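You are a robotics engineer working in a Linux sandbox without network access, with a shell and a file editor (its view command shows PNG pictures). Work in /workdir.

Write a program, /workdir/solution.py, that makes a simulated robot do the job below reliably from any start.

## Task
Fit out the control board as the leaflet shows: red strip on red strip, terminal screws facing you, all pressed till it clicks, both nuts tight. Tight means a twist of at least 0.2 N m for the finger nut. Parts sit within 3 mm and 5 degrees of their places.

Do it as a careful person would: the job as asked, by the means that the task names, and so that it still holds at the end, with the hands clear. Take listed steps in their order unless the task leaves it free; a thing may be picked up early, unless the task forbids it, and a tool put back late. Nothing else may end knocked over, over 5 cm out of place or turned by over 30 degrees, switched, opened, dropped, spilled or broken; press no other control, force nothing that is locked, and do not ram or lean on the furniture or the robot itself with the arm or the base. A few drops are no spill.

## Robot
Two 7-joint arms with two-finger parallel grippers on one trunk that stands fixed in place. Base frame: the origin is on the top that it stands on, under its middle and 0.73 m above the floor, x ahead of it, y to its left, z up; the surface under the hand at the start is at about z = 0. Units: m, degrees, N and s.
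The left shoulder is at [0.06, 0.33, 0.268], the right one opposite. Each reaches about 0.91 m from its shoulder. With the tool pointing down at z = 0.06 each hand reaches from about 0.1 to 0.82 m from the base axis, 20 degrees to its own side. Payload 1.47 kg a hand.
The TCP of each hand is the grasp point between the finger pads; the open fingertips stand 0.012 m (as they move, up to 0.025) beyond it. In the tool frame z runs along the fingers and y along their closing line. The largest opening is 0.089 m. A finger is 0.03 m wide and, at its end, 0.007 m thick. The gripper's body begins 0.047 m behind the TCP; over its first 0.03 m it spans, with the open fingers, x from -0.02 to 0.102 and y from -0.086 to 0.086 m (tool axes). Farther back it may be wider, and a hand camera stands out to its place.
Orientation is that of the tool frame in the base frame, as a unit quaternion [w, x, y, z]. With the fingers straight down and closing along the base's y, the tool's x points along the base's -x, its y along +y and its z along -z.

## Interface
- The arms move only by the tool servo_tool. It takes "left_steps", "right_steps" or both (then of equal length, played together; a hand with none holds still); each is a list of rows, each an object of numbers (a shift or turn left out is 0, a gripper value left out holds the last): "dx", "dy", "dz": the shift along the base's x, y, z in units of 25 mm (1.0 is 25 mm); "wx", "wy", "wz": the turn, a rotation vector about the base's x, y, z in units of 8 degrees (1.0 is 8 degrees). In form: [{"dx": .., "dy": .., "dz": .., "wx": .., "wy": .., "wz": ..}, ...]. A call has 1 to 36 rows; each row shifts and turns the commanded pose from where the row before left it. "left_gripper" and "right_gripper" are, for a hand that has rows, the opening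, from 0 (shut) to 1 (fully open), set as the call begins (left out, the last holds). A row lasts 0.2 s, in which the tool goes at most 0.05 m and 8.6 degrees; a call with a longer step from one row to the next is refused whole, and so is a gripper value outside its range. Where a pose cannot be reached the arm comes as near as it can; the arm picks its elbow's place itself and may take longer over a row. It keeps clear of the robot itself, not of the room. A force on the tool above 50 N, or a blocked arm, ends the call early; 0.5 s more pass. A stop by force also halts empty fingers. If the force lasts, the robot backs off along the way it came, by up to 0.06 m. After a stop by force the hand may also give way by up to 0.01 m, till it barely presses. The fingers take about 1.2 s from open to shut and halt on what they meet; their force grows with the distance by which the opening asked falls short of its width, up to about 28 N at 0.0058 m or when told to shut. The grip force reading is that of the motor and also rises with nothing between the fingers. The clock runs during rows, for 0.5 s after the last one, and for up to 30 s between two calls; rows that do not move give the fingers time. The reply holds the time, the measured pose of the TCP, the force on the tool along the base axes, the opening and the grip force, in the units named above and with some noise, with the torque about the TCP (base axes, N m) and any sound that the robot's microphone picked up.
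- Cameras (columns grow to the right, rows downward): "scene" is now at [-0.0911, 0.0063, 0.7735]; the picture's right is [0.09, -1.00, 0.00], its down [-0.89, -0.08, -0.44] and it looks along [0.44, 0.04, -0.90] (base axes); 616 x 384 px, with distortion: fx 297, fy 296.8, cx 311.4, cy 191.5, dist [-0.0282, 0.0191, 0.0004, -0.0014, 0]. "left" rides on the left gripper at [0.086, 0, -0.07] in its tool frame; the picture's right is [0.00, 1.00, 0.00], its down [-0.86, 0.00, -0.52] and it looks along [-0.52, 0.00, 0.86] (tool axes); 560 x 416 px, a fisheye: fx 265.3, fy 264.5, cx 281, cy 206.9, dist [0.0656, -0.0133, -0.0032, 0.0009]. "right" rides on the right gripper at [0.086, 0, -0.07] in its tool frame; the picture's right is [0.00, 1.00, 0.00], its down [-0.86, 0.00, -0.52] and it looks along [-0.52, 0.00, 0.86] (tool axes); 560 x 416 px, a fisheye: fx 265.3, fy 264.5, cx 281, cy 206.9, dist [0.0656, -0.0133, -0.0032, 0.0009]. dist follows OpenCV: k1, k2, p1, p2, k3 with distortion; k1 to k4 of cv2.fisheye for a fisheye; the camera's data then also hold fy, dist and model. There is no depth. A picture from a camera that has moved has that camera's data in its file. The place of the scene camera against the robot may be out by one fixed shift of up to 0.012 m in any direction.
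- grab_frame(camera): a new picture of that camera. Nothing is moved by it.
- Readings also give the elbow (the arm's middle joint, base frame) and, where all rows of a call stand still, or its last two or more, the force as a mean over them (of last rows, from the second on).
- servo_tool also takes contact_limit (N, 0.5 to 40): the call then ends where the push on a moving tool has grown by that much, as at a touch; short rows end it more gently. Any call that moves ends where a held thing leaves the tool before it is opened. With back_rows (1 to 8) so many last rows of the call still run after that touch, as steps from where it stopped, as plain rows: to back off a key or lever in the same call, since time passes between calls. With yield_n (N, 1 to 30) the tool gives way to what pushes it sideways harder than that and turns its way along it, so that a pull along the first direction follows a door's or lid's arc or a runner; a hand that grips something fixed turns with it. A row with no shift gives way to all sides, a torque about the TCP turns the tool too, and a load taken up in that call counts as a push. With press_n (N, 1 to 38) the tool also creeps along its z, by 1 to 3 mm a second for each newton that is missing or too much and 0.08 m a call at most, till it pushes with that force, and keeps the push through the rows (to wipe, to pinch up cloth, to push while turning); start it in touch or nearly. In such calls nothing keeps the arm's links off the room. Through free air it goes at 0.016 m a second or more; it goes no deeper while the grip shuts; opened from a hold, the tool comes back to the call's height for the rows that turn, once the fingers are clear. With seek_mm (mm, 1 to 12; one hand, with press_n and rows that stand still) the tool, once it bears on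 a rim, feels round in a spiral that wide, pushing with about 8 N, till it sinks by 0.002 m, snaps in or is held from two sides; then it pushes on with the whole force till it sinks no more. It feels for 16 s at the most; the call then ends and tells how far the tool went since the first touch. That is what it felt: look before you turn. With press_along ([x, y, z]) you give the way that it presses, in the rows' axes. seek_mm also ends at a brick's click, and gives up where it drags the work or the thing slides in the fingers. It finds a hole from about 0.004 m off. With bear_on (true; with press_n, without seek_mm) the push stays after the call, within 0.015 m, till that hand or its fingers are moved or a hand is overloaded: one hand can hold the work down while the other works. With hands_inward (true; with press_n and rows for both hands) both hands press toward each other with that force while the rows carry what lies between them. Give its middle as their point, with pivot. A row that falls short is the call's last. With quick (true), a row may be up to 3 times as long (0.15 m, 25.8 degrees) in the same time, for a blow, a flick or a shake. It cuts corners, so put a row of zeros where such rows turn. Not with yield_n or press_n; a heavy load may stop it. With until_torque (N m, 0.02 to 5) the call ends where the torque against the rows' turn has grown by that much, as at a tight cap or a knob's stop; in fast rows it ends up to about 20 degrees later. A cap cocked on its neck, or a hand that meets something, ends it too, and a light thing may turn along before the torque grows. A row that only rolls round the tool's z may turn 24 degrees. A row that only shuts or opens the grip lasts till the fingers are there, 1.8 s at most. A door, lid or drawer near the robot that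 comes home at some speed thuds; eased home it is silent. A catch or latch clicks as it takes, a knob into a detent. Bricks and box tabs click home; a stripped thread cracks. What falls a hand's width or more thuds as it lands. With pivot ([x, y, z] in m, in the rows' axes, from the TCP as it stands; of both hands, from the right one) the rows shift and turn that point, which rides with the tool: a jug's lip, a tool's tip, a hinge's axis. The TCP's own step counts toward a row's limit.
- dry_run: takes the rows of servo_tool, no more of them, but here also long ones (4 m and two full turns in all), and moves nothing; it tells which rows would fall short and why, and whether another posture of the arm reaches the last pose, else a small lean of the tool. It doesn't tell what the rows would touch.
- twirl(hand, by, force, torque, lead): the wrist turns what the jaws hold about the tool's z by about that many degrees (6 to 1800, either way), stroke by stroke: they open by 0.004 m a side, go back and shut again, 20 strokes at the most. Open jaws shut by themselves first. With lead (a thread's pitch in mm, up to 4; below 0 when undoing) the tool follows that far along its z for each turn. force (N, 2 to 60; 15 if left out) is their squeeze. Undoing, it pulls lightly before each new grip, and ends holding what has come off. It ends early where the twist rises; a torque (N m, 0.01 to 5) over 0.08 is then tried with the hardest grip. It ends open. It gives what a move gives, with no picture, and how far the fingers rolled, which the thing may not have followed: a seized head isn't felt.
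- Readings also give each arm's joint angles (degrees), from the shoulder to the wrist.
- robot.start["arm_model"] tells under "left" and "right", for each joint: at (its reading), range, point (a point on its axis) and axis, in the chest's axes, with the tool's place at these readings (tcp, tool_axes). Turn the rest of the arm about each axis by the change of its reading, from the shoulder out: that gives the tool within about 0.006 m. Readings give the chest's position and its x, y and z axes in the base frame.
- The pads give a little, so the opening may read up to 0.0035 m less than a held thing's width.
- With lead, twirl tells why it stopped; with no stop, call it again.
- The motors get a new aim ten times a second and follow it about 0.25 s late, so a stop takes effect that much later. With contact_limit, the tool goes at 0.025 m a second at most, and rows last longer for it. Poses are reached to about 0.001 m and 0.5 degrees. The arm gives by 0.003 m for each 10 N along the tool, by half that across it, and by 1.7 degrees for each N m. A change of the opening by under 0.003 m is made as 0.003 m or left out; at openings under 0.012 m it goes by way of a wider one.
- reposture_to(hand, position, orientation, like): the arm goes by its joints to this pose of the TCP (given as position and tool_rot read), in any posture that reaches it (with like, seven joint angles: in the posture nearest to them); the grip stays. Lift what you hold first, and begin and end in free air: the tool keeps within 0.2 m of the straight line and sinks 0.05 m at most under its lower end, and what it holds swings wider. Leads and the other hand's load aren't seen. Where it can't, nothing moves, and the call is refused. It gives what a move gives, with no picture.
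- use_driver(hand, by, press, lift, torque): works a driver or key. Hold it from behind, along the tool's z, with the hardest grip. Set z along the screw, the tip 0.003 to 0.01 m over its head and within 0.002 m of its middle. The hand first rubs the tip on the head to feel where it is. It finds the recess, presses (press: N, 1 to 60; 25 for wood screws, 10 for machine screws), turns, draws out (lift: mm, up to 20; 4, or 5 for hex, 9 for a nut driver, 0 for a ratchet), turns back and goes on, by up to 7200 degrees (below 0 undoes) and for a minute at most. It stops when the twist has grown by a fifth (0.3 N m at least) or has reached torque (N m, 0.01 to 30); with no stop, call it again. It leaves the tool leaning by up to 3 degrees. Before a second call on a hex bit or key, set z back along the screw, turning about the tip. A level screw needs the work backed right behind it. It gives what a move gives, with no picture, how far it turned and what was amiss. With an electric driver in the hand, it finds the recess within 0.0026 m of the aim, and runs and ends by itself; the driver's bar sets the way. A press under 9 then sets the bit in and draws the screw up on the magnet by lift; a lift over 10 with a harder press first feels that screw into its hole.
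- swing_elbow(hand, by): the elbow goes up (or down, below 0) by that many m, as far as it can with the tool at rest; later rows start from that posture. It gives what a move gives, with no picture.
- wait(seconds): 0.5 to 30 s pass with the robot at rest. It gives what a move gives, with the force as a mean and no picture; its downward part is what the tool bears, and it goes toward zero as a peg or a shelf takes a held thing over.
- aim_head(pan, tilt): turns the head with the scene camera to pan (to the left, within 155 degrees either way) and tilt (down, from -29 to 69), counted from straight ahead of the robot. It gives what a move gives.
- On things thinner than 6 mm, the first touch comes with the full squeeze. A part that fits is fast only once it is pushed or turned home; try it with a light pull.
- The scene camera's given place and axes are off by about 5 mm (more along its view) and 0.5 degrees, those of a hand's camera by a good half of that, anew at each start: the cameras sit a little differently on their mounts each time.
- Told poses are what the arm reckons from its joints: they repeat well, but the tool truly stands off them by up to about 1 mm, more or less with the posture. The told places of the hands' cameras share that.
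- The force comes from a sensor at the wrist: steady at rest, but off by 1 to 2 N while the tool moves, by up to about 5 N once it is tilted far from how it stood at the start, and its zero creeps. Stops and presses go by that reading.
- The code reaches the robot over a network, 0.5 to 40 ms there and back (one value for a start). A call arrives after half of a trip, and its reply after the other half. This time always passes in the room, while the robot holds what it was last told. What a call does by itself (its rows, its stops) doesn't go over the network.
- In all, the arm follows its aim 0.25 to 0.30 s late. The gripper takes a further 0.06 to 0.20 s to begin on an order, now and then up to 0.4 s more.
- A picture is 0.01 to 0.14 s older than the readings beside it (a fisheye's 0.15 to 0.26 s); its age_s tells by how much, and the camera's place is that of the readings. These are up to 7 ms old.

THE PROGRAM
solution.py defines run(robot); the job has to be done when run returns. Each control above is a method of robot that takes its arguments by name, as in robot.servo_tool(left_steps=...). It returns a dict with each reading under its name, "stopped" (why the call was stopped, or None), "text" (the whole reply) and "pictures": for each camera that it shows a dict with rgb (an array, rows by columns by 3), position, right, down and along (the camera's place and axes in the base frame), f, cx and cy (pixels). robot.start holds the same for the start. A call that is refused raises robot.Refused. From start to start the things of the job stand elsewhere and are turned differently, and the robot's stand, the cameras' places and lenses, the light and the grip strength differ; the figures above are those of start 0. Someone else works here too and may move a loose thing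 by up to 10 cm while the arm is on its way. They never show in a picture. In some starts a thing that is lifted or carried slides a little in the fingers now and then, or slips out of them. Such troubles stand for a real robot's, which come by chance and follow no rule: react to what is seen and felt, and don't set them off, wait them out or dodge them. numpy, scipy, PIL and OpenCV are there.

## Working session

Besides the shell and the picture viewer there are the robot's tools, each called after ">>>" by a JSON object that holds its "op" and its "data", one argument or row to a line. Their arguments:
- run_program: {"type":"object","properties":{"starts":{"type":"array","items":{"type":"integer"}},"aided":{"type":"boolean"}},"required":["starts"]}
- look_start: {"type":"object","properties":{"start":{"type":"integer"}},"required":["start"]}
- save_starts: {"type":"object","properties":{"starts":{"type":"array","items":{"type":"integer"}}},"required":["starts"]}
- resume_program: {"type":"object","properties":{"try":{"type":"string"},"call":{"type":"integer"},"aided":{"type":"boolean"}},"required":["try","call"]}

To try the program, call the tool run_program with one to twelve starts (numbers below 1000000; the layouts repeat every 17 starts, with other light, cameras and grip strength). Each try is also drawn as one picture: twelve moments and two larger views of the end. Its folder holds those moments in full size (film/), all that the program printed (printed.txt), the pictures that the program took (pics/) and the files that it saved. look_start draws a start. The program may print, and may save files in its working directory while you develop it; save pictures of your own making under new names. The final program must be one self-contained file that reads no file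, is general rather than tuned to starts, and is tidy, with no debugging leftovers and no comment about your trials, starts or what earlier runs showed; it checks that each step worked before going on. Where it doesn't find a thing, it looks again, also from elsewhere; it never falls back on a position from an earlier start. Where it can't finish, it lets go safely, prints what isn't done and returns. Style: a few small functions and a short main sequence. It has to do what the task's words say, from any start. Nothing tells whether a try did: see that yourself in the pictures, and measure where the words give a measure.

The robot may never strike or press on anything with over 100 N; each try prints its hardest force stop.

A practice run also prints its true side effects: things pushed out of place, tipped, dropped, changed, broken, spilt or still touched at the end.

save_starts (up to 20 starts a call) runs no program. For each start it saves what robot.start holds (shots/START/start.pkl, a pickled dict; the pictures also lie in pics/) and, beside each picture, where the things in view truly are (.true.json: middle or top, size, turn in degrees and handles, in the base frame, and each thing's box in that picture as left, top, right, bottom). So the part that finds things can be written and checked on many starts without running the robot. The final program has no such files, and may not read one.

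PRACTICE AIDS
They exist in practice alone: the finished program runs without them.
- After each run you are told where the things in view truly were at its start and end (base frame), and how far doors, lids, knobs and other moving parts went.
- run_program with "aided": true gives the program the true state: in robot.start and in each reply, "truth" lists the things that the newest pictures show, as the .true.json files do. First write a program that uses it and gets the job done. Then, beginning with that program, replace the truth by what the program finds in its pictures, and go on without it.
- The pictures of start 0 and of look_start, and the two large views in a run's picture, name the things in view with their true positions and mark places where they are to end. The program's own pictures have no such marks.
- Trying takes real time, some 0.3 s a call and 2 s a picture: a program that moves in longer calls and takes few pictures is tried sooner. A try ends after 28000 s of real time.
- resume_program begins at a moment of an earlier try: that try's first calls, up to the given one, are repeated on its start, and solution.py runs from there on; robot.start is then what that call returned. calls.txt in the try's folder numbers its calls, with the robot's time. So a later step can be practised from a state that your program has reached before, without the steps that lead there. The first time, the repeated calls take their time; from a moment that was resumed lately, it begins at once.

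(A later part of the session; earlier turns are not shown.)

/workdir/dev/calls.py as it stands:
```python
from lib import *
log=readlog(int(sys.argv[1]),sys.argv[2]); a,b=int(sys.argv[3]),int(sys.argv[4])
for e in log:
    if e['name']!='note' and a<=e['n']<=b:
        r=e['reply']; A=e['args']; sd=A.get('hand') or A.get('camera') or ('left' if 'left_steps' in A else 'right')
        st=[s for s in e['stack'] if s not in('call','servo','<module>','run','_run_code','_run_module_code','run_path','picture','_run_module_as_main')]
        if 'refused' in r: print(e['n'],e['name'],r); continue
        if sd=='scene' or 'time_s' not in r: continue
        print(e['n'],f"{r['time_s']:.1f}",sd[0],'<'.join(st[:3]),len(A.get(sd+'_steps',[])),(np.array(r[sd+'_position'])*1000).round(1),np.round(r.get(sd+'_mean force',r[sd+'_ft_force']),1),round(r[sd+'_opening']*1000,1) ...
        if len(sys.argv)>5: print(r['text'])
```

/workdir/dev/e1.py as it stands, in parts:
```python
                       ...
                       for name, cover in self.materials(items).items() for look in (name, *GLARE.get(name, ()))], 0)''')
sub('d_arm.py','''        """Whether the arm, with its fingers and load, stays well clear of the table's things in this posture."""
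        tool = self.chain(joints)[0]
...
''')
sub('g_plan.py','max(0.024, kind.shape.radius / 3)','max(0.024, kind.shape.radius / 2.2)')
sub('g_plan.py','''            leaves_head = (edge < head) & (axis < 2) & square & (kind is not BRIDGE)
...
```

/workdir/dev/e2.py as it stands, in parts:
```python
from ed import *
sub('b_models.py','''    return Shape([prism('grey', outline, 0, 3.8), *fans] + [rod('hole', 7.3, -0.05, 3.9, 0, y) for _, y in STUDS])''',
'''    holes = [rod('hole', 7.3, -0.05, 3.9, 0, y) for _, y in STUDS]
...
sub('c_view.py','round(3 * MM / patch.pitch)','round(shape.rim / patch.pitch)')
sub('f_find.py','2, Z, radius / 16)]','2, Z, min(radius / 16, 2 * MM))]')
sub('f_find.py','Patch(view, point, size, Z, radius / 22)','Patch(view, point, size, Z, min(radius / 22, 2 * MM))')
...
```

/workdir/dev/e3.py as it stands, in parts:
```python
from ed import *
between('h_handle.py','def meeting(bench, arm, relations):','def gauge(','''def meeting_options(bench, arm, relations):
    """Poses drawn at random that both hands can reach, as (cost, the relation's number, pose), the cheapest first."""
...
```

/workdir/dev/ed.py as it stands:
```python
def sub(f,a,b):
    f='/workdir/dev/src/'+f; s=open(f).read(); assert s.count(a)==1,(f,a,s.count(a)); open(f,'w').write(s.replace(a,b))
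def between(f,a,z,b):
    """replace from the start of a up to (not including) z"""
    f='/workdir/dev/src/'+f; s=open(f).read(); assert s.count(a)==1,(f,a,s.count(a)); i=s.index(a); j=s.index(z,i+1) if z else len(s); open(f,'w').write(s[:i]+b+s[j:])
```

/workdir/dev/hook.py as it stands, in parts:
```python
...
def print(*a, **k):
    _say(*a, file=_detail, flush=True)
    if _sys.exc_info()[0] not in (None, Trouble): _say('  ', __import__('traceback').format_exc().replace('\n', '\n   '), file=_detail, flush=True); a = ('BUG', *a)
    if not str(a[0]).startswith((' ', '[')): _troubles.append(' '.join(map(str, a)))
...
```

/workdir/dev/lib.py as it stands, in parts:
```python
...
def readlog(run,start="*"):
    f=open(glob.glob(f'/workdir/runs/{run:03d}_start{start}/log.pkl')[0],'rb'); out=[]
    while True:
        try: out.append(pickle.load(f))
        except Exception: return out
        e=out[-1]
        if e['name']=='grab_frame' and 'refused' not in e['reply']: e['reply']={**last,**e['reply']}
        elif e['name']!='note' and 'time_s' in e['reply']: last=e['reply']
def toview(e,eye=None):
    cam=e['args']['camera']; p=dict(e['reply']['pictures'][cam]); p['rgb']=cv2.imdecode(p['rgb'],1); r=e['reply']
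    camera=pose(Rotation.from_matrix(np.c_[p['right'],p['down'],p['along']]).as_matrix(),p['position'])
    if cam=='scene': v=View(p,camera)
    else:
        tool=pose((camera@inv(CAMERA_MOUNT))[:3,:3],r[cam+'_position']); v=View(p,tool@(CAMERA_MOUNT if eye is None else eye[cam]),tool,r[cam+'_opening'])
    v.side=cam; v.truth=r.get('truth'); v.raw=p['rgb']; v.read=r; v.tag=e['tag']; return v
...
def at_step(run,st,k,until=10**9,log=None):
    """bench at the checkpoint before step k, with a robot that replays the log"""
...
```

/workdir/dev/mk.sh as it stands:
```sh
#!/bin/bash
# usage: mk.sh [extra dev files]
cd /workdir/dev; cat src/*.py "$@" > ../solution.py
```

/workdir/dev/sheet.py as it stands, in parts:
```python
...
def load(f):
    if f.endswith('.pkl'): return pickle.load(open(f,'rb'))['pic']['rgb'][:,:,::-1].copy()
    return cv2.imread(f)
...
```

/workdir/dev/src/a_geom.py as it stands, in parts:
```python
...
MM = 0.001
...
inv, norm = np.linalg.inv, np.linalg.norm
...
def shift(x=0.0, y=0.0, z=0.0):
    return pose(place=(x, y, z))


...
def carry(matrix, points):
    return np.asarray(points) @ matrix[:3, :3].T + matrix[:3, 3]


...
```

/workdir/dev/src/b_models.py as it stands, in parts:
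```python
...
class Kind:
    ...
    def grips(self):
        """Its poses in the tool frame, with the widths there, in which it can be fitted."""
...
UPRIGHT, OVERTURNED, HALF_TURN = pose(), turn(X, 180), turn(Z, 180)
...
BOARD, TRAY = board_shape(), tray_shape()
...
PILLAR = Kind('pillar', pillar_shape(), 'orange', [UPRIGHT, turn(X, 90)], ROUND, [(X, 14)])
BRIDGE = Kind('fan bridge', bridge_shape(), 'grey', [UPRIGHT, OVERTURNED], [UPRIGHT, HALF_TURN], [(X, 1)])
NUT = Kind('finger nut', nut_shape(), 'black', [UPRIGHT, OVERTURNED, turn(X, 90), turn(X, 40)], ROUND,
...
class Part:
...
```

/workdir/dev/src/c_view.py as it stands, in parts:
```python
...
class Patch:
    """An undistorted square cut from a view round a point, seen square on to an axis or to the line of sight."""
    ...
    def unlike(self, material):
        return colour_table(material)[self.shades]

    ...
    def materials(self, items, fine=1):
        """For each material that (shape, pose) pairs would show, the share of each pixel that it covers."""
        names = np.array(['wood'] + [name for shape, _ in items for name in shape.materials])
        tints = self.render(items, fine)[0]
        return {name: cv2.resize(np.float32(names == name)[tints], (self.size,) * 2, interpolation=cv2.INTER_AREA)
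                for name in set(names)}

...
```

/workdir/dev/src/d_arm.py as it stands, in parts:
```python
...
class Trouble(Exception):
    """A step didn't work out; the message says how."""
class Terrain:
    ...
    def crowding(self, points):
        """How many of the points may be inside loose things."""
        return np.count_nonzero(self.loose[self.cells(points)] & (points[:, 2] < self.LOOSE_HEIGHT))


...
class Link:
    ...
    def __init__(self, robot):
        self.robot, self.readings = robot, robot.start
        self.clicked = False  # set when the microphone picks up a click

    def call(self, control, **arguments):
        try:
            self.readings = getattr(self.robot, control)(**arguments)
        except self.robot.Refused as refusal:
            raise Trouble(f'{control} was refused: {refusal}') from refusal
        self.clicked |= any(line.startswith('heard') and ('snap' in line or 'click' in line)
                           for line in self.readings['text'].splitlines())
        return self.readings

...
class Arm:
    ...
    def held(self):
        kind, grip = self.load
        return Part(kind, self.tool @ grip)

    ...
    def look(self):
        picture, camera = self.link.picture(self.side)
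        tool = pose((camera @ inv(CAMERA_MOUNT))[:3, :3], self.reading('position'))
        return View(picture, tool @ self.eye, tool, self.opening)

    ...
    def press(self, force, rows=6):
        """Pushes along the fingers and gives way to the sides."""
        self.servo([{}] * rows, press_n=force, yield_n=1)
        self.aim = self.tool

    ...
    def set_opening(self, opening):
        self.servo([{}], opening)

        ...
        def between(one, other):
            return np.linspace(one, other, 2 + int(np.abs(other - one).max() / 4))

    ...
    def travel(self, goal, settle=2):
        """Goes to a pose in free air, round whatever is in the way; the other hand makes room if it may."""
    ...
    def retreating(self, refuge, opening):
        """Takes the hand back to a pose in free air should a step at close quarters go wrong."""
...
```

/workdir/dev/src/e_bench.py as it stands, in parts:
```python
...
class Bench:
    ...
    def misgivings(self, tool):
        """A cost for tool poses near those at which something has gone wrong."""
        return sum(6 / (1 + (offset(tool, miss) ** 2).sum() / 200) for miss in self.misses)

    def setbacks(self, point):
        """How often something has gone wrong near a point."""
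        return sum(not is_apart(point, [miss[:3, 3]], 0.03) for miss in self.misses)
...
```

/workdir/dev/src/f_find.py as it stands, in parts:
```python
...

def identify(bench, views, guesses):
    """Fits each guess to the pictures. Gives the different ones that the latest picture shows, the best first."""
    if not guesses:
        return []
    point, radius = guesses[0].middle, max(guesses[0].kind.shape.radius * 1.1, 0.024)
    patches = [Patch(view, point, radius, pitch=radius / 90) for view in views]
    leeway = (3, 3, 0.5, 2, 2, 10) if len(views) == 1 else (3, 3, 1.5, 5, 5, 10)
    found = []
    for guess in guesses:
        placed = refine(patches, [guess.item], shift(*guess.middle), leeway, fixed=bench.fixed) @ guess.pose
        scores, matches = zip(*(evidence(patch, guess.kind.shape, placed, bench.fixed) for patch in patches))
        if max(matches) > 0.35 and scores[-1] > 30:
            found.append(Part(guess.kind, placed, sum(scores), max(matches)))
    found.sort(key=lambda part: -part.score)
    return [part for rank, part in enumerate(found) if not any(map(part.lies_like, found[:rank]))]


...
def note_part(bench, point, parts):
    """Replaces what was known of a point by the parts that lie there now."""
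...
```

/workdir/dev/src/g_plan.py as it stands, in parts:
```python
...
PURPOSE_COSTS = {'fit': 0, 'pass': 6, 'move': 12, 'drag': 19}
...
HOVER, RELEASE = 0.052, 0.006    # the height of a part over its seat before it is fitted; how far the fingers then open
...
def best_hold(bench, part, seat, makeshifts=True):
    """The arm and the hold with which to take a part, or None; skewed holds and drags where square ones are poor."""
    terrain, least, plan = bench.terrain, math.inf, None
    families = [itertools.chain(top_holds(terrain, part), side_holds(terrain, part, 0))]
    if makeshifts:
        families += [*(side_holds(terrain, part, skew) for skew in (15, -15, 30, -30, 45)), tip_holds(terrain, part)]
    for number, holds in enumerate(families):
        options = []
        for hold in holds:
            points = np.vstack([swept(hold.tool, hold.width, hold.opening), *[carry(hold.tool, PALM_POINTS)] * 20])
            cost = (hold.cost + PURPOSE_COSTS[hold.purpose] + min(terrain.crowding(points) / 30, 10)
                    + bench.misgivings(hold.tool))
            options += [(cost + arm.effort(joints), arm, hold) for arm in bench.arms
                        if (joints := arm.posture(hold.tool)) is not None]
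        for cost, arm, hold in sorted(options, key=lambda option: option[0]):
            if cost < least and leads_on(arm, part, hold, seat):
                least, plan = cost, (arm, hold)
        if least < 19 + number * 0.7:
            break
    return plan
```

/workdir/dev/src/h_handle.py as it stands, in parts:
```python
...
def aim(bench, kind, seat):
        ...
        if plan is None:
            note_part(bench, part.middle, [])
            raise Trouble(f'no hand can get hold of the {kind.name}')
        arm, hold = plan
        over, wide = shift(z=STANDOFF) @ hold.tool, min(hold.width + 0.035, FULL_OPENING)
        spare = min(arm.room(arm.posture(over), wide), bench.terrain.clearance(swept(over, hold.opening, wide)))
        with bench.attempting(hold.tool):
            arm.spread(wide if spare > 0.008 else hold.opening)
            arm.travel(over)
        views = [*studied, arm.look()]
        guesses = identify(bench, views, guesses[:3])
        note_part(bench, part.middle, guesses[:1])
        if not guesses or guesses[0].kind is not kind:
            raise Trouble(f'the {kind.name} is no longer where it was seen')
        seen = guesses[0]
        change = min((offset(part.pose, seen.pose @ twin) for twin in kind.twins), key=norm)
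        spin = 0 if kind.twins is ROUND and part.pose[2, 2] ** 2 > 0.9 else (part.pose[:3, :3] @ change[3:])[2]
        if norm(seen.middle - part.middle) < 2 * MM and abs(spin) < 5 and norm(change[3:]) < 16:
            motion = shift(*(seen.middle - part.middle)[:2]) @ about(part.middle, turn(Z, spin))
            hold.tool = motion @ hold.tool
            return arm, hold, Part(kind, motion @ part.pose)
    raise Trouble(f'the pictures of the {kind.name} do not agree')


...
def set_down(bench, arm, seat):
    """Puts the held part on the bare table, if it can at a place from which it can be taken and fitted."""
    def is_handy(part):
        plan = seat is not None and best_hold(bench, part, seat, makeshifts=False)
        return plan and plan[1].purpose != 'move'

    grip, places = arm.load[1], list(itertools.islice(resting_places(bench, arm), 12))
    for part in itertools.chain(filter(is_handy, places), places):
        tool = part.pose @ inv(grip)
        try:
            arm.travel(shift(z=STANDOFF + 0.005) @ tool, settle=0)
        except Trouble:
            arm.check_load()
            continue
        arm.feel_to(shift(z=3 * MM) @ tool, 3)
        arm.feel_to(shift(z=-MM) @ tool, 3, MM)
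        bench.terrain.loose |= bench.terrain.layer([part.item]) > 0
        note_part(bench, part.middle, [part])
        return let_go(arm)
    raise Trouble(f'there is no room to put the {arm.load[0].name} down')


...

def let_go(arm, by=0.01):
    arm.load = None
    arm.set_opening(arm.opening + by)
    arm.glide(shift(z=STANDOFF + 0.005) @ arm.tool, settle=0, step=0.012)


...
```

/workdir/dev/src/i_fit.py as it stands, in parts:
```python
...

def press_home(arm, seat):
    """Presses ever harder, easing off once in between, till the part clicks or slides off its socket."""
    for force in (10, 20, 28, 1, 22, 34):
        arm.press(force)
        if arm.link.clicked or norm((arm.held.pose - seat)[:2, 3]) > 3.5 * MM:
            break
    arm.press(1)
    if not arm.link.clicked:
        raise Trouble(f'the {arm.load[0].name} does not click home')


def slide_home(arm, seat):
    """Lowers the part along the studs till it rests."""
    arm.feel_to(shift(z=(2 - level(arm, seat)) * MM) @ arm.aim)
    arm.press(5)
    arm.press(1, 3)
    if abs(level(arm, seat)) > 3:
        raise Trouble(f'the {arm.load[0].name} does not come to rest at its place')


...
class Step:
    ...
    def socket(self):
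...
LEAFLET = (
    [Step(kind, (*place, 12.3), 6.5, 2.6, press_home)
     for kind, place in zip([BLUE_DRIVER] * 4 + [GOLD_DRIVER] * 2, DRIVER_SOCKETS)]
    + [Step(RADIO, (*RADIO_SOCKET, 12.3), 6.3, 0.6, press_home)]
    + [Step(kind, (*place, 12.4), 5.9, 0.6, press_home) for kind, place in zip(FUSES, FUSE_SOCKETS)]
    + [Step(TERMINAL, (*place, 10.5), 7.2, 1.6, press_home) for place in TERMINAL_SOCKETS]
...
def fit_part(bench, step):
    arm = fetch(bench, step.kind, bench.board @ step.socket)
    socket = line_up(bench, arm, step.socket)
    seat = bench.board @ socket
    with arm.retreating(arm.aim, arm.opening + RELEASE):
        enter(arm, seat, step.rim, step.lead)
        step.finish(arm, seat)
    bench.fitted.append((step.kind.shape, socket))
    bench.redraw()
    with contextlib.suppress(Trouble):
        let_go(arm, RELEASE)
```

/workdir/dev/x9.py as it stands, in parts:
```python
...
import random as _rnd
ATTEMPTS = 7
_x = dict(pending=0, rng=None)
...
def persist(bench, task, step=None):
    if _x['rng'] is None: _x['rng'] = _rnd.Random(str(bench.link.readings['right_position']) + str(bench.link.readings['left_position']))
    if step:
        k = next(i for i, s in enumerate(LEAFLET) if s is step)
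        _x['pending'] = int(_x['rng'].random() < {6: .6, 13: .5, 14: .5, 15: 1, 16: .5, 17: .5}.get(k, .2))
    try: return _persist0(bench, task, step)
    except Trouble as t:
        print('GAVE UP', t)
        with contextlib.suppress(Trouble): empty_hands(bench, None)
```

View /workdir/v/a.png

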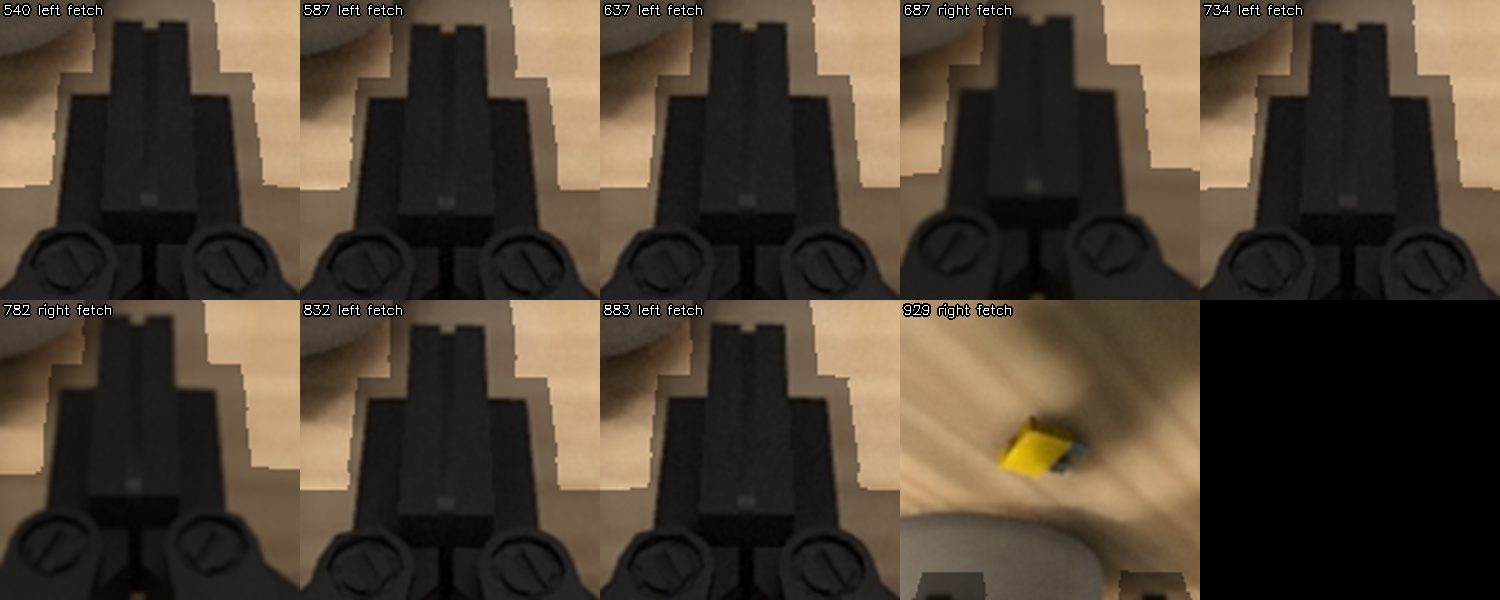

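View /workdir/v/b.png

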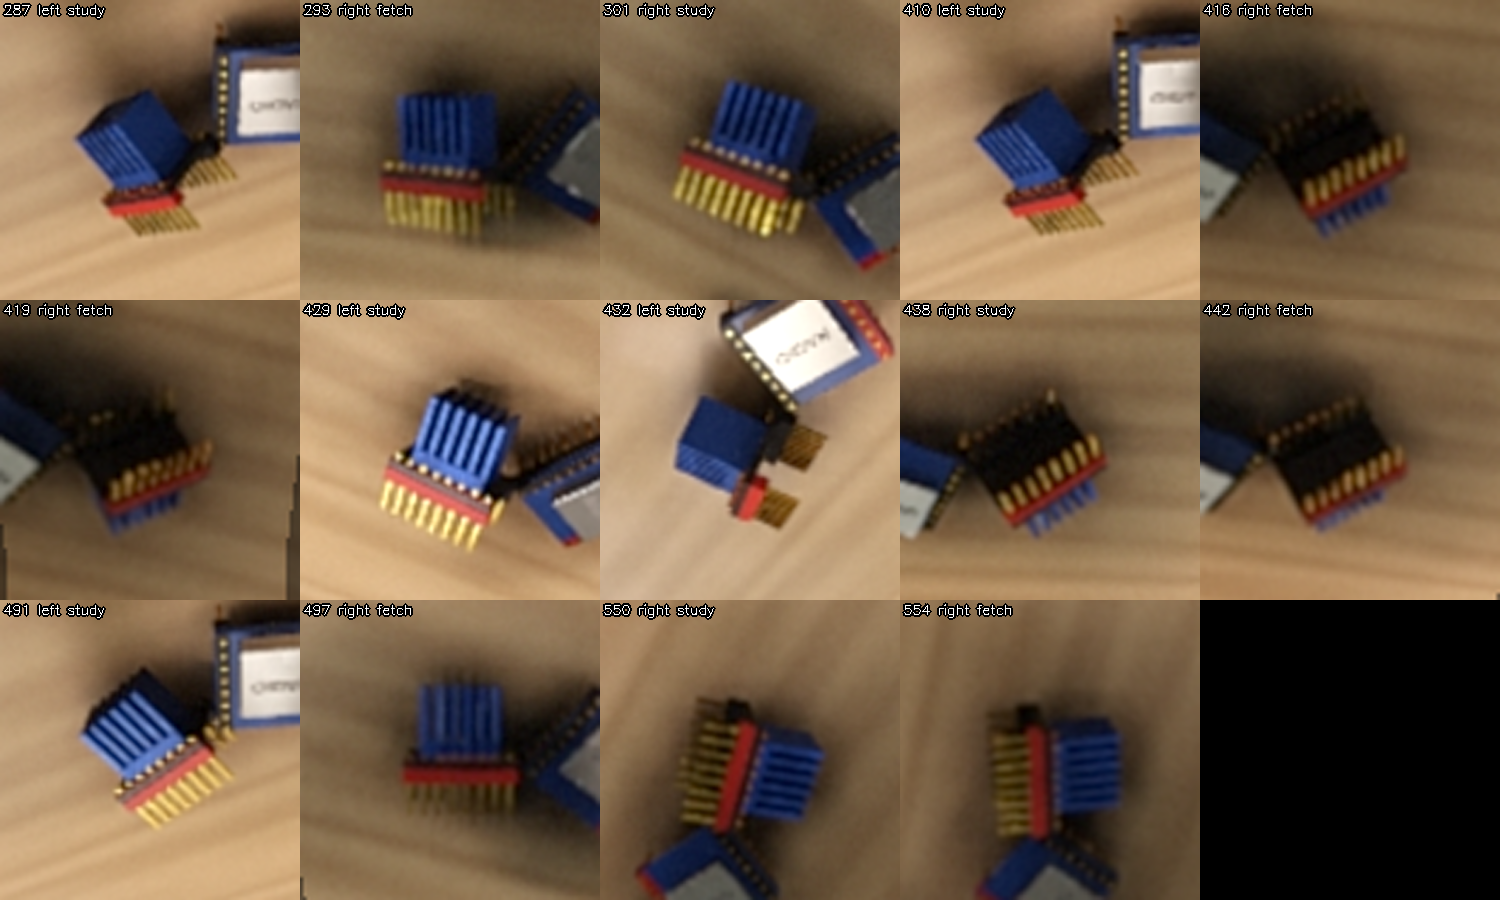

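```bash
cd /workdir/dev; export OMP_NUM_THREADS=1 OPENBLAS_NUM_THREADS=1; cat > e4.py <<'E'
from ed import *
sub('b_models.py',"[UPRIGHT, HALF_TURN], [(X, 1)])","[UPRIGHT, HALF_TURN], [(X, 5.5)])")
sub('f_find.py','''        if max(matches) > 0.35 and scores[-1] > 30:
            found.append(Part(guess.kind, placed, sum(scores), max(matches)))''','''        if max(matches) > 0.35 and scores[-1] > 30:
            found.append(Part(guess.kind, grounded(guess.kind, placed), sum(scores), max(matches)))''')
sub('f_find.py','''def identify(''','''def grounded(kind, placed):
    """The pose, brought onto the table's top if it is under or just over it."""
    gap = carry(placed, kind.shape.corners)[:, 2].min()
    return shift(z=np.clip(gap, -0.7 * MM, 0.7 * MM) - gap) @ placed if gap < 3 * MM else placed


def identify(''')
sub('g_plan.py','''            cost = (hold.cost + PURPOSE_COSTS[hold.purpose] + min(terrain.crowding(points) / 30, 10)
                    + bench.misgivings(hold.tool))''','''            cost = (hold.cost + PURPOSE_COSTS[hold.purpose] + wariness * min(terrain.crowding(points) / 30, 10)
                    + bench.misgivings(hold.tool))''')
sub('g_plan.py','''    terrain, least, plan = bench.terrain, math.inf, None
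''','''    terrain, wariness, least, plan = bench.terrain, 1 + 3 * min(bench.setbacks(part.middle), 2), math.inf, None
''')
sub('h_handle.py','''            arm.travel(over)
        views = [*studied, arm.look()]
        guesses = identify(bench, views, guesses[:3])
        note_part(bench, part.middle, guesses[:1])
        if not guesses or guesses[0].kind is not kind:
            raise Trouble(f'the {kind.name} is no longer where it was seen')
''','''            arm.travel(over)
            if hold.purpose == 'drag':
                return arm, hold, part
            views = [*studied, arm.look()]
            guesses = identify(bench, views, guesses[:3])
            note_part(bench, part.middle, guesses[:1])
            if not guesses or guesses[0].kind is not kind:
                raise Trouble(f'the {kind.name} is no longer where it was seen')
''')
E
PYTHONPATH=. python3 e4.py
cat > verify.py <<'E'
# independent look at the end state of hooked runs: clicks, nut twist, and the board as the hand camera saw it before the bridge
from lib import *
rows=[]
for folder in sorted(f for r in sys.argv[1:] for f in glob.glob(f'/workdir/runs/{int(r):03d}_start*')):
    run,st=int(folder.split('/')[-1][:3]),int(folder.split('start')[-1]); log=readlog(run,st)
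    calls=[e for e in log if e['name']!='note' and 'text' in e['reply']]
    snaps=sum('snap' in l for e in calls for l in e['reply']['text'].splitlines() if l.startswith('heard'))
    other=sorted({l for e in calls for l in e['reply']['text'].splitlines() if l.startswith('heard') and 'snap' not in l})
    tw=[(round(e['reply'].get('fingers rolled',0)),(e['reply'].get('stopped') or '')[:0]+('T' if 'torque asked' in (e['reply'].get('stopped') or '') else (e['reply'].get('stopped') or '')[:60])) for e in calls if e['name']=='twirl']
    eye=[e for e in log if e['name']=='note' and e['what']=='prepared'][0]['data']['eyes']
    notes=[(i,e) for i,e in enumerate(log) if e['name']=='note' and e['what']=='board' and e['data']['load']]
    pol=np.zeros(7); row=[]
    for i,e in notes:
        if e['data']['load'][0] not in('pillar','10 A fuse','15 A fuse','20 A fuse','terminal block'): continue
        fr=[x for x in log[i-3:i] if x['name']=='grab_frame'][-1]; v=toview(fr,eye); B=e['data']['pose']
        for k,s in enumerate(LEAFLET[:7]):
            others=[(BOARD,B)]+[(t.kind.shape,B@t.socket) for t in LEAFLET[:7] if t is not s]
            P=Patch(v,carry(B@s.socket,s.kind.shape.middle),.02)
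            if P.usable.mean()<.9: continue
            r=[]
            for tw_ in(UPRIGHT,HALF_TURN):
                m=P.materials(others+[(s.kind.shape,B@s.socket@tw_)],2); r.append(sum((c*P.unlike(n)).sum() for n,c in m.items() if n in('red','black','pcb','blue','gold','metal','pin'))*(P.pitch/MM)**2)
            pol[k]+=r[1]-r[0]
    print(st,'snaps',snaps,other,tw,'polarity margin',pol.round().astype(int))
E
python3 verify.py 25
```

```text
100 snaps 13 [] [(720, ''), (720, ''), (640, 'T'), (720, ''), (720, ''), (662, 'T')] polarity margin [185 249 301 361 377 395 569]
101 snaps 13 ['heard: pop'] [(720, ''), (720, ''), (620, 'T'), (720, ''), (720, ''), (600, 'T')] polarity margin [126 157 202 313 357 376 483]
102 snaps 13 [] [(720, ''), (720, ''), (621, 'T'), (720, ''), (720, ''), (610, 'T')] polarity margin [224 268 248 273 299 320 707]
103 snaps 13 [] [(720, ''), (720, ''), (630, 'T'), (720, ''), (720, ''), (649, 'T')] polarity margin [194 208 314 354 379 400 808]
104 snaps 13 [] [(720, ''), (720, ''), (650, 'T'), (720, ''), (720, ''), (653, 'T')] polarity margin [ 98 157 268 398 395 427 801]
105 snaps 13 [] [(720, ''), (720, ''), (652, 'T'), (720, ''), (720, ''), (638, 'T')] polarity margin [110 207 254 317 331 329 650]
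106 snaps 13 [] [(720, ''), (720, ''), (689, 'T'), (720, ''), (720, ''), (661, 'T')] polarity margin [206 261 301 409 415 433 693]
107 snaps 13 [] [(720, ''), (720, ''), (650, 'T'), (720, ''), (720, ''), (639, 'T')] polarity margin [129 171 277 268 251 274 709]
108 snaps 13 [] [(720, ''), (720, ''), (672, 'T'), (720, ''), (720, ''), (610, 'T')] polarity margin [202 211 297 350 363 382 815]
```

```bash
cd /workdir/dev; export OMP_NUM_THREADS=1 OPENBLAS_NUM_THREADS=1; cat > t_pop.py <<'E'
from lib import *
for folder in sorted(f for r in sys.argv[1:] for f in glob.glob(f'/workdir/runs/{int(r):03d}_start*')):
    run,st=int(folder.split('/')[-1][:3]),int(folder.split('start')[-1])
    for l in open(folder+'/calls.txt'):
        if 'pop' in l: print(run,st,l[:200])
E
python3 t_pop.py 25; head -3 ../runs/025_start101/calls.txt | cut -c1-200; python3 - <<'E'
from lib import *
for e in readlog(25,101):
    if e['name']!='note' and 'heard' in e['reply'].get('text','') and e['name']!='grab_frame': print(e['n'],e['stack'][:6],[l for l in e['reply']['text'].splitlines() if l.startswith('heard')])
E
awk '/\[s12\]/,/\[s14\]/' ../runs/025_start101/detail.txt | cut -c1-150; ls ../runs/025_start101 | grep -v "^g_\|^cp_"
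```

```text
1 1.1 s servo_tool
2 1.8 s servo_tool
3 5.2 s reposture_to
116 ['call', 'servo', 'press', 'press_home', 'g', 'fit_part'] ['heard: snap']
158 ['call', 'servo', 'press', 'press_home', 'g', 'fit_part'] ['heard: snap']
199 ['call', 'servo', 'press', 'press_home', 'g', 'fit_part'] ['heard: snap']
297 ['call', 'servo', 'press', 'press_home', 'g', 'fit_part'] ['heard: snap']
362 ['call', 'servo', 'press', 'press_home', 'g', 'fit_part'] ['heard: snap']
409 ['call', 'servo', 'press', 'press_home', 'g', 'fit_part'] ['heard: snap']
433 ['call', 'servo', 'press', 'press_home', 'g', 'fit_part'] ['heard: snap']
490 ['call', 'servo', 'press', 'press_home', 'g', 'fit_part'] ['heard: snap']
554 ['call', 'servo', 'press', 'press_home', 'g', 'fit_part'] ['heard: snap']
592 ['call', 'servo', 'press', 'press_home', 'g', 'fit_part'] ['heard: snap']
638 ['call', 'servo', 'press', 'press_home', 'g', 'fit_part'] ['heard: snap']
686 ['call', 'servo', 'press', 'press_home', 'g', 'fit_part'] ['heard: snap']
751 ['call', 'servo', 'press', 'press_home', 'g', 'fit_part'] ['heard: snap']
752 ['call', 'servo', 'press', 'press_home', 'g', 'fit_part'] ['heard: pop']
[s12] call 689 t=1206 real=1892 cpu=245
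   study 692 terminal block [ 205. -120.    6.] views 1 [('termin', 530, 0.82), ('termin', 508, 0.76), ('termin', 383, 0.78)]
   take 698 terminal block [ 205. -119.    6.] left pass pitch 0
   gauge 710 left [-0.8 -0.2 -0.3 -0.1 -2.2  0.5]
   gauge 717 right [-0.5  0.   0.1  0.  -1.1 -0. ]
   track 747 [-0.3  0.4  0.1] match 0.76
   enter 747 right ok pecks 1 [-0.1  0.1  3.7] tool[-0.   0.2] F[0. 3. 1.] o12.5
   finish 750 ok calls 2 [-0.3  0.4  1.6] tool[-0.4  0.3] F[1. 0. 2.] o12.5
[s13] call 754 t=1294 real=2036 cpu=262
   study 758 pillar [160. 112.  13.] views 1 [('pillar', 503, 0.73), ('pillar', 262, 0.62), ('pillar', 262, 0.62)]
   take 764 pillar [160. 111.  13.] right fit pitch 0
   track 772 [ 0.8 -0.4 -0.1] match 0.77
   enter 772 right ok pecks 1 [ 0.5 -0.1 34.2] tool[-0.   0.5] F[ 0.  0. -0.] o13.9
   finish 775 ok calls 3 [-0.6 -0.8 -0.5] tool[-0.7 -0.6] F[1. 1. 2.] o13.9
[s14] call 780 t=1349 real=2126 cpu=276
calls.txt
detail.txt
film
film.png
log.pkl
pics
printed.txt
solution.py
views_301.pkl
views_71.pkl
```

```bash
cd /workdir/dev; export OMP_NUM_THREADS=1 OPENBLAS_NUM_THREADS=1; python3 calls.py 25 101 745 754 | cut -c1-170; python3 calls.py 25 101 751 752 x | grep -v "^left\|chest\|head"; python3 - <<'E'
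from lib import *
# the easing-off call after each click: tool rise, side shift and forces
rows=[]
for folder in sorted(f for r in (22,24,25) for f in glob.glob(f'/workdir/runs/{int(r):03d}_start*')):
    run,st=int(folder.split('/')[-1][:3]),int(folder.split('start')[-1]); L=[e for e in readlog(run,st) if e['name']!='note' and e['name']!='grab_frame' and 'text' in e['reply']]
    for i,e in enumerate(L):
        H=[l for l in e['reply']['text'].splitlines() if l.startswith('heard')]
        if any('pop' in l for l in H): print('POP',run,st,e['n'],e['stack'][2:5],H)
        if any('snap' in l for l in H) and 'press_home' in e['stack']:
            sd='left' if 'left_steps' in e['args'] else 'right'; r=[L[i+k]['reply'] for k in range(3)]
            rows.append((run,st,e['n'],r[0][sd+'_opening']*1000,e['args']['press_n'],*r[0][sd+'_ft_force'],(r[1][sd+'_position'][2]-r[0][sd+'_position'][2])*1000,r[1][sd+'_ft_force'][2],r[2][sd+'_ft_force'][2]))
R=np.array(rows); print(len(R)); np.set_printoptions(precision=1)
print(R[np.argsort(-R[:,8])[:12]]); print(np.percentile(R[:,8],[5,50,95]), np.percentile(R[:,9]-R[:,10],[1,5,50,95]))
for lo,hi in((4,6),(9,11),(12,16),(19,22)):
    m=(R[:,3]>lo)&(R[:,3]<hi); print(lo,hi,m.sum(),dict(zip(*np.unique(R[m,4],return_counts=True))))
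E
```

```text
745 1280.8 r move<swing_to<travel 1 [299.8 -50.2 101.2] [ 0.4  0.3 -0.3] 12.5  
746 1282.1 r move<glide<travel 4 [299.8 -50.4 101.1] [ 0.5  0.2 -0.2] 12.5  
747 1282.1 r look<track_board<g 0 [299.8 -50.4 101.1] [ 0.5  0.2 -0.2] 12.5  
748 1285.4 r move<feel_to<enter 10 [299.5 -50.   60.6] [ 0.5  0.3 -0.1] 12.5  
749 1286.3 r move<glide<enter 2 [299.2 -50.2  58.8] [ 0.5  0.2 -0.1] 12.5  
750 1288.2 r move<enter<g 7 [299.6 -49.5  53.2] [0.4 2.9 0.7] 12.5  
751 1290.0 r press<press_home<g 6 [299.8 -48.7  49.9] [-1.7 -1.3 11.3] 12.5  
752 1291.7 r press<press_home<g 6 [299.3 -49.4  51.1] [2.2 1.8 1.9] 12.5  
753 1292.9 r set_opening<let_go<fit_part 1 [299.2 -49.5  51. ] [0.6 0.2 0.2] 18.3  
754 1294.2 r move<glide<let_go 4 [299.3 -48.9  95.8] [ 0.6  0.2 -0.3] 18.3  
751 1290.0 r press<press_home<g 6 [299.8 -48.7  49.9] [-1.7 -1.3 11.3] 12.5  
time_s: 1290.0
right_position: [0.2998, -0.0487, 0.0499]
right_tool_rot: [0.01, 0.708, -0.706, 0.006]
right_ft_force: [-4.7, -6.3, 22.5]
right_mean force: [-1.66, -1.29, 11.28]
right_wrist_torque: [-0.1, 0.21, 0.02]
right_opening: 0.0125
right_grip_force: 27.5
right_joint angles: [-21.8, 6.7, 70.1, 148.3, -13.5, 31.3, 149.6]
right_elbow: [0.1269, -0.3038, 0.5569]
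right joints allow a turn about the tool's z of: [30.0, -360.0]
heard: snap
752 1291.7 r press<press_home<g 6 [299.3 -49.4  51.1] [2.2 1.8 1.9] 12.5  
time_s: 1291.7
right_position: [0.2993, -0.0494, 0.0511]
right_tool_rot: [0.004, 0.708, -0.706, 0.003]
right_ft_force: [0.6, 0.2, 1.6]
right_mean force: [2.15, 1.76, 1.9]
right_wrist_torque: [-0.03, 0.1, 0.04]
right_opening: 0.0125
right_grip_force: 27.9
right_joint angles: [-23.8, 5.2, 72.2, 149.1, -10.5, 30.3, 147.3]
right_elbow: [0.1191, -0.3022, 0.558]
right joints allow a turn about the tool's z of: [30.0, -360.0]
heard: pop
POP 25 101 752 ['press', 'press_home', 'g'] ['heard: pop']
248
[[  25.   101.   751.    12.5   10.    -4.7   -6.3   22.5    1.2    1.6   -0.2]
 [  24.    21.  1244.     5.2   28.    -0.7    1.2   27.8    0.8    1.2    1.6]
 [  25.   104.   554.     5.3   28.    -2.4   -0.5   26.1    0.7    1.9    0.2]
 [  24.    21.   708.    19.6   28.    -1.     0.5   28.7    0.5    3.1    0.7]
 [  25.   101.   490.     5.2   20.    -1.1   -2.5   19.1    0.4    1.2    0.1]
 [  25.   105.   600.     5.3   20.    -0.7   -2.    19.5    0.4    2.5    0.2]
 [  22.    31.   756.    13.7   28.    -1.3   -0.5   26.     0.4    2.1    3.1]
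 [  24.    19.  1048.     5.3   20.    -3.5   -3.6   20.4    0.4    2.6   -0.4]
 [  25.   102.   585.     5.2   20.     0.1    1.2   16.3    0.3   -0.4    0.6]
 [  25.   100.   768.    20.5   28.     0.9    0.    26.1    0.3   -0.1    0.4]
 [  25.   105.   707.     5.3   20.    -3.4    3.3   20.6    0.3    1.3    0.9]
 [  25.   104.   447.     5.3   28.    -1.1    0.7   25.2    0.3    1.6    0.6]]
[-0.1  0.   0.3] [-1.  -0.1  2.   3.8]
4 6 56 {np.float64(20.0): np.int64(47), np.float64(28.0): np.int64(9)}
9 11 119 {np.float64(20.0): np.int64(118), np.float64(22.0): np.int64(1)}
12 16 57 {np.float64(10.0): np.int64(10), np.float64(20.0): np.int64(46), np.float64(28.0): np.int64(1)}
19 22 16 {np.float64(20.0): np.int64(13), np.float64(28.0): np.int64(3)}
```

```bash
cd /workdir/dev; export OMP_NUM_THREADS=1 OPENBLAS_NUM_THREADS=1; cat > e5.py <<'E'
from ed import *
sub('d_arm.py','''        self.clicked = False  # set when the microphone picks up a click
''','''        self.clicked = False  # set when the microphone picks up a click, unset by the pop of a part that comes loose
''')
sub('d_arm.py','''        self.clicked |= any(line.startswith('heard') and ('snap' in line or 'click' in line)
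                           for line in self.readings['text'].splitlines())
''','''        heard = ' '.join(re.findall('^heard.*', self.readings['text'], re.MULTILINE))
        self.clicked = (self.clicked or 'snap' in heard or 'click' in heard) and 'pop' not in heard
''')
between('i_fit.py','def press_home(','def slide_home','''def press_home(arm, seat):
    """Presses ever harder, easing off once in between, till the part clicks and stays home as the fingers open."""
    for force in (10, 20, 28, 1, 22, 34):
        arm.press(force)
        if arm.link.clicked:
            arm.press(4)
            arm.set_opening(arm.opening + RELEASE)
            if arm.link.clicked:
                return
            arm.set_opening(0)
        elif norm((arm.held.pose - seat)[:2, 3]) > 3.5 * MM:
            break
    arm.press(1)
    raise Trouble(f'the {arm.load[0].name} does not click home')


''')
sub('i_fit.py','''    seat = bench.board @ socket
    with arm.retreating(arm.aim, arm.opening + RELEASE):
''','''    seat, released = bench.board @ socket, arm.opening + RELEASE
    with arm.retreating(arm.aim, released):
''')
sub('i_fit.py','let_go(arm, RELEASE)','let_go(arm, released)')
sub('h_handle.py','''def let_go(arm, by=0.01):
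    arm.load = None
    arm.set_opening(arm.opening + by)
''','''def let_go(arm, opening):
    arm.load = None
    arm.set_opening(opening)
''')
sub('h_handle.py','return let_go(arm)','return let_go(arm, arm.opening + 0.01)')
E
PYTHONPATH=. python3 e5.py; cd ..; for a in "107 2 3" "103 8 9" "105 8 10" "107 11 12" "102 0 1"; do set -- $a; echo == $1; awk "/\[s$2\]/,/\[s$3\]/" runs/025_start$1/detail.txt | cut -c1-150 | grep -v "track\|enter\|finish"; done
```

```text
== 107
[s2] call 169 t=278 real=439 cpu=50
   study 174 blue driver [ 255. -147.    7.] views 1 [('blue d', 324, 0.58), ('blue d', 184, 0.5), ('blue d', 176, 0.5)]
   take 178 blue driver [ 254. -148.    8.] left move pitch 0
blue driver: the left fingers shut to 0.0 mm, not to 26.7 mm
   study 189 blue driver [ 254. -148.    8.] views 1 [('blue d', 314, 0.55), ('blue d', 255, 0.41), ('blue d', 150, 0.41)]
   take 193 blue driver [ 254. -148.    7.] left move pitch 0
blue driver: the left fingers shut to 10.4 mm, not to 28.2 mm
   study 202 blue driver [ 254. -148.    7.] views 1 [('blue d', 303, 0.53), ('blue d', 252, 0.41), ('blue d', 134, 0.37)]
   take 206 blue driver [ 262. -148.    7.] left move pitch 0
blue driver: the left fingers shut to 0.0 mm, not to 22.2 mm
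   study 249 blue driver [ 171. -105.    7.] views 1 [('15 A f', 424, 0.86), ('15 A f', 295, 0.69), ('radio ', 290, 0.71)]
   study 252 blue driver [ 236. -264.    7.] views 1 [('blue d', 397, 0.7), ('blue d', 357, 0.59), ('blue d', 334, 0.67)]
   take 258 blue driver [ 234. -264.    8.] left pass pitch 12
   gauge 271 left [ 0.1  0.2 -0.3  0.8 -0.6  0.3]
   gauge 278 right [-0.6  0.   0.1 -0.  -0.3  0. ]
[s3] call 290 t=502 real=759 cpu=102
== 103
[s8] call 511 t=921 real=1433 cpu=190
   study 515 15 A fuse [ 393. -184.    6.] views 1 [('15 A f', 430, 0.91), ('15 A f', 374, 0.87), ('blue d', 305, 0.8)]
   drag 522 15 A fuse [ 393. -191.    7.] left
   study 530 15 A fuse [ 374. -202.    7.] views 1 []
   study 564 15 A fuse [ 359. -208.    6.] views 1 [('15 A f', 526, 0.79), ('15 A f', 286, 0.77), ('radio ', 166, 0.63)]
   drag 567 15 A fuse [ 359. -216.    6.] right
   study 577 15 A fuse [ 337. -210.    6.] views 2 [('15 A f', 668, 0.82), ('15 A f', 558, 0.68), ('15 A f', 495, 0.71)]
   drag 581 15 A fuse [ 339. -212.    3.] right
   study 589 15 A fuse [ 323. -196.    3.] views 1 [('15 A f', 192, 0.61), ('15 A f', 160, 0.59), ('15 A f', 141, 0.52)]
   drag 593 15 A fuse [ 337. -203.    2.] right
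15 A fuse: the 15 A fuse cannot be laid so that it can be fitted
   study 605 15 A fuse [ 321. -187.    2.] views 1 []
   study 642 15 A fuse [ 335. -208.    2.] views 1 [('15 A f', 562, 0.88), ('15 A f', 288, 0.73), ('radio ', 279, 0.68)]
   take 649 15 A fuse [ 334. -210.    5.] left move pitch 0
15 A fuse: the left fingers shut to 0.0 mm, not to 19.0 mm
   study 693 15 A fuse [ 322. -211.    2.] views 1 [('15 A f', 434, 0.65), ('15 A f', 340, 0.59), ('blue d', 310, 0.48)]
   take 697 15 A fuse [ 321. -212.    2.] left pass pitch 0
15 A fuse: the fingers met something on their way to the 15 A fuse
   study 739 15 A fuse [ 321. -212.    2.] views 1 [('15 A f', 494, 0.89), ('15 A f', 353, 0.74), ('blue d', 331, 0.61)]
   drag 743 15 A fuse [ 322. -212.    2.] right
   study 786 15 A fuse [ 298. -176.    2.] views 1 [('15 A f', 518, 0.88), ('15 A f', 328, 0.75), ('radio ', 267, 0.67)]
   take 790 15 A fuse [ 299. -176.    3.] left pass pitch 0
   gauge 804 left [-0.4  0.3 -0.3  0.6 -1.1 -0.3]
   gauge 811 right [ 0.3 -0.   0.7 -0.  -0.7 -0. ]
[s9] call 822 t=1528 real=2354 cpu=343
== 105
[s8] call 603 t=1084 real=1654 cpu=214
   study 611 15 A fuse [ 370. -191.    2.] views 1 [('15 A f', 475, 0.84), ('15 A f', 360, 0.73), ('radio ', 286, 0.66)]
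   take 615 15 A fuse [ 370. -191.    2.] left move pitch -12
   study 630 15 A fuse [280. 330.   2.] views 1 [('15 A f', 354, 0.83), ('15 A f', 255, 0.71), ('15 A f', 225, 0.71)]
15 A fuse: the right hand finds no clear way
   study 636 15 A fuse [280. 330.   2.] views 1 [('15 A f', 504, 0.81), ('15 A f', 372, 0.71), ('radio ', 285, 0.65)]
   take 640 15 A fuse [280. 330.   2.] left move pitch -12
   study 653 15 A fuse [280. 255.   2.] views 1 [('15 A f', 408, 0.8), ('15 A f', 306, 0.71), ('15 A f', 200, 0.69)]
   take 659 15 A fuse [280. 255.   2.] right pass pitch 0
   gauge 688 right [-0.2  0.  -0.3  0.3 -0.8  0.3]
   gauge 695 left [-0.  -0.  -0.1  0.  -0.4  0. ]
[s9] call 710 t=1265 real=1927 cpu=255
   study 715 20 A fuse [ 134. -250.    2.] views 1 [('20 A f', 553, 0.8), ('20 A f', 389, 0.71), ('gold d', 320, 0.67)]
   take 722 20 A fuse [ 134. -248.    2.] right move pitch -31
20 A fuse: the 20 A fuse does not come up
   study 736 20 A fuse [ 134. -248.    2.] views 1 [('20 A f', 401, 0.71), ('gold d', 344, 0.64), ('gold d', 343, 0.63)]
   drag 743 20 A fuse [ 134. -254.    2.] right
   study 754 20 A fuse [ 128. -232.    2.] views 1 [('gold d', 233, 0.62), ('gold d', 198, 0.59), ('gold d', 168, 0.6)]
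   study 788 20 A fuse [ 124. -218.    2.] views 1 [('20 A f', 599, 0.83), ('20 A f', 265, 0.62), ('gold d', 206, 0.46)]
   take 793 20 A fuse [ 125. -216.    2.] right move pitch -31
   study 806 20 A fuse [ 265. -360.    2.] views 1 [('20 A f', 426, 0.75), ('20 A f', 329, 0.63), ('20 A f', 232, 0.54)]
   take 809 20 A fuse [ 266. -361.    3.] right move pitch -22
   study 822 20 A fuse [ 295. -420.    3.] views 1 [('20 A f', 456, 0.74), ('20 A f', 337, 0.61), ('20 A f', 273, 0.53)]
   take 826 20 A fuse [ 295. -420.    2.] right pass pitch 0
   gauge 856 right [ 0.7 -0.2 -1.2  0.5 -0.4 -0.5]
   gauge 863 left [-0.2 -0.   0.2 -0.   0.9 -0. ]
[s10] call 874 t=1566 real=2362 cpu=310
== 107
[s11] call 875 t=1516 real=2305 cpu=312
   study 881 terminal block [ 235. -212.    6.] views 2 [('termin', 938, 0.84), ('termin', 896, 0.78), ('termin', 723, 0.77)]
   take 887 terminal block [ 233. -212.    7.] left pass pitch 0
   gauge 901 left [ 3.8 -0.2  2.7 -0.  -1.4  0.2]
terminal block: too little of the terminal block stands out of the fingers
   study 917 terminal block [295. 225.   6.] views 2 [('termin', 986, 0.85), ('termin', 944, 0.8), ('termin', 624, 0.73)]
   take 921 terminal block [296. 224.   6.] left pass pitch -12
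   gauge 933 left [-0.7 -0.6 -0.6  0.4 -2.2  0.5]
   gauge 940 right [-0.4 -0.  -0.3  0.   0.4 -0. ]
[s12] call 953 t=1654 real=2497 cpu=339
== 102
[s0] call 71 t=121 real=170 cpu=27
   study 78 blue driver [ 471. -212.    7.] views 1 [('15 A f', 485, 0.87), ('15 A f', 338, 0.73), ('blue d', 291, 0.66)]
   study 81 blue driver [ 278. -113.    7.] views 1 [('blue d', 376, 0.61), ('blue d', 320, 0.48), ('blue d', 123, 0.44)]
blue driver: the blue driver is no longer where it was seen
   study 89 blue driver [180. 194.   7.] views 1 [('blue d', 459, 0.67), ('blue d', 404, 0.53), ('gold d', 349, 0.42)]
   take 93 blue driver [179. 193.   7.] left pass pitch -22
blue driver: the left hand fell short: stopped in row 4 (left hand): the held thing left the tool; the commanded pose is now the measured one
   study 136 blue driver [ 472. -212.    7.] views 1 [('15 A f', 517, 0.89), ('15 A f', 345, 0.72), ('blue d', 304, 0.66)]
   study 139 blue driver [ 117. -118.    7.] views 1 [('blue d', 514, 0.63), ('blue d', 478, 0.53), ('blue d', 214, 0.49)]
   take 146 blue driver [ 116. -118.    7.] left pass pitch 0
   gauge 161 left [ 0.5 -0.4 -1.5 -0.5 -2.   0.2]
   gauge 168 right [-0.4  0.  -0.8  0.  -0.2 -0. ]
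[s1] call 183 t=309 real=501 cpu=65
```

```bash
cd /workdir/dev; sed -e 's/{6: .6, 13: .5, 14: .5, 15: 1, 16: .5, 17: .5}.get(k, .2))/{2: .7, 3: .7, 4: 1, 5: .7, 6: .7}.get(k, 0))/' -e 's/^ATTEMPTS = 7/ATTEMPTS = 7; LEAFLET = [LEAFLET[k] for k in (6, 12, 13, 14, 15, 16, 17)]/' x9.py > x10.py; grep -n "ATTEMPTS\|pending'\] = " x10.py; ./mk.sh hook.py x10.py; cp -r src old/src_run26; export OMP_NUM_THREADS=1 OPENBLAS_NUM_THREADS=1; python3 - <<'E'
from lib import *
import traceback
for run,st,ks in ((25,108,(6,12,13,15)),(25,106,(9,))):
    log=readlog(run,st)
    for k in ks:
        b=at_step(run,st,k,log=log); n=b.link.robot.n; t=time.time()
        try: fit_part(b,LEAFLET[k]); print(st,k,'done',b.link.robot.n-n,round(time.time()-t))
        except (Halt,Trouble) as e: print(st,k,type(e).__name__,e,b.link.robot.n-n,[f.name for f in traceback.extract_tb(sys.exc_info()[2])][1:6],round(time.time()-t))
print(BRIDGE.grips[0])
E
```

```text
4:ATTEMPTS = 7; LEAFLET = [LEAFLET[k] for k in (6, 12, 13, 14, 15, 16, 17)]
28:        _x['pending'] = int(_x['rng'].random() < {2: .7, 3: .7, 4: 1, 5: .7, 6: .7}.get(k, 0))
108 6 Halt 405 servo_tool reposture_to 27 ['fit_part', 'let_go', 'glide', 'move', 'servo'] 13
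108 12 Halt 728 servo_tool reposture_to 41 ['fit_part', 'let_go', 'glide', 'move', 'servo'] 13
108 13 done 44 28
108 15 Halt 804 servo_tool grab_frame 9 ['fit_part', 'fetch', 'aim', 'travel', 'glide'] 13
106 9 Halt 540 servo_tool grab_frame 13 ['fit_part', 'fetch', 'drag', 'set_opening', 'servo'] 10
(array([[ 0.   ,  1.   ,  0.   ,  0.   ],
       [ 1.   ,  0.   ,  0.   ,  0.   ],
       [-0.   , -0.   , -1.   ,  0.029],
       [ 0.   ,  0.   ,  0.   ,  1.   ]]), np.float64(0.04020000000000001))
```

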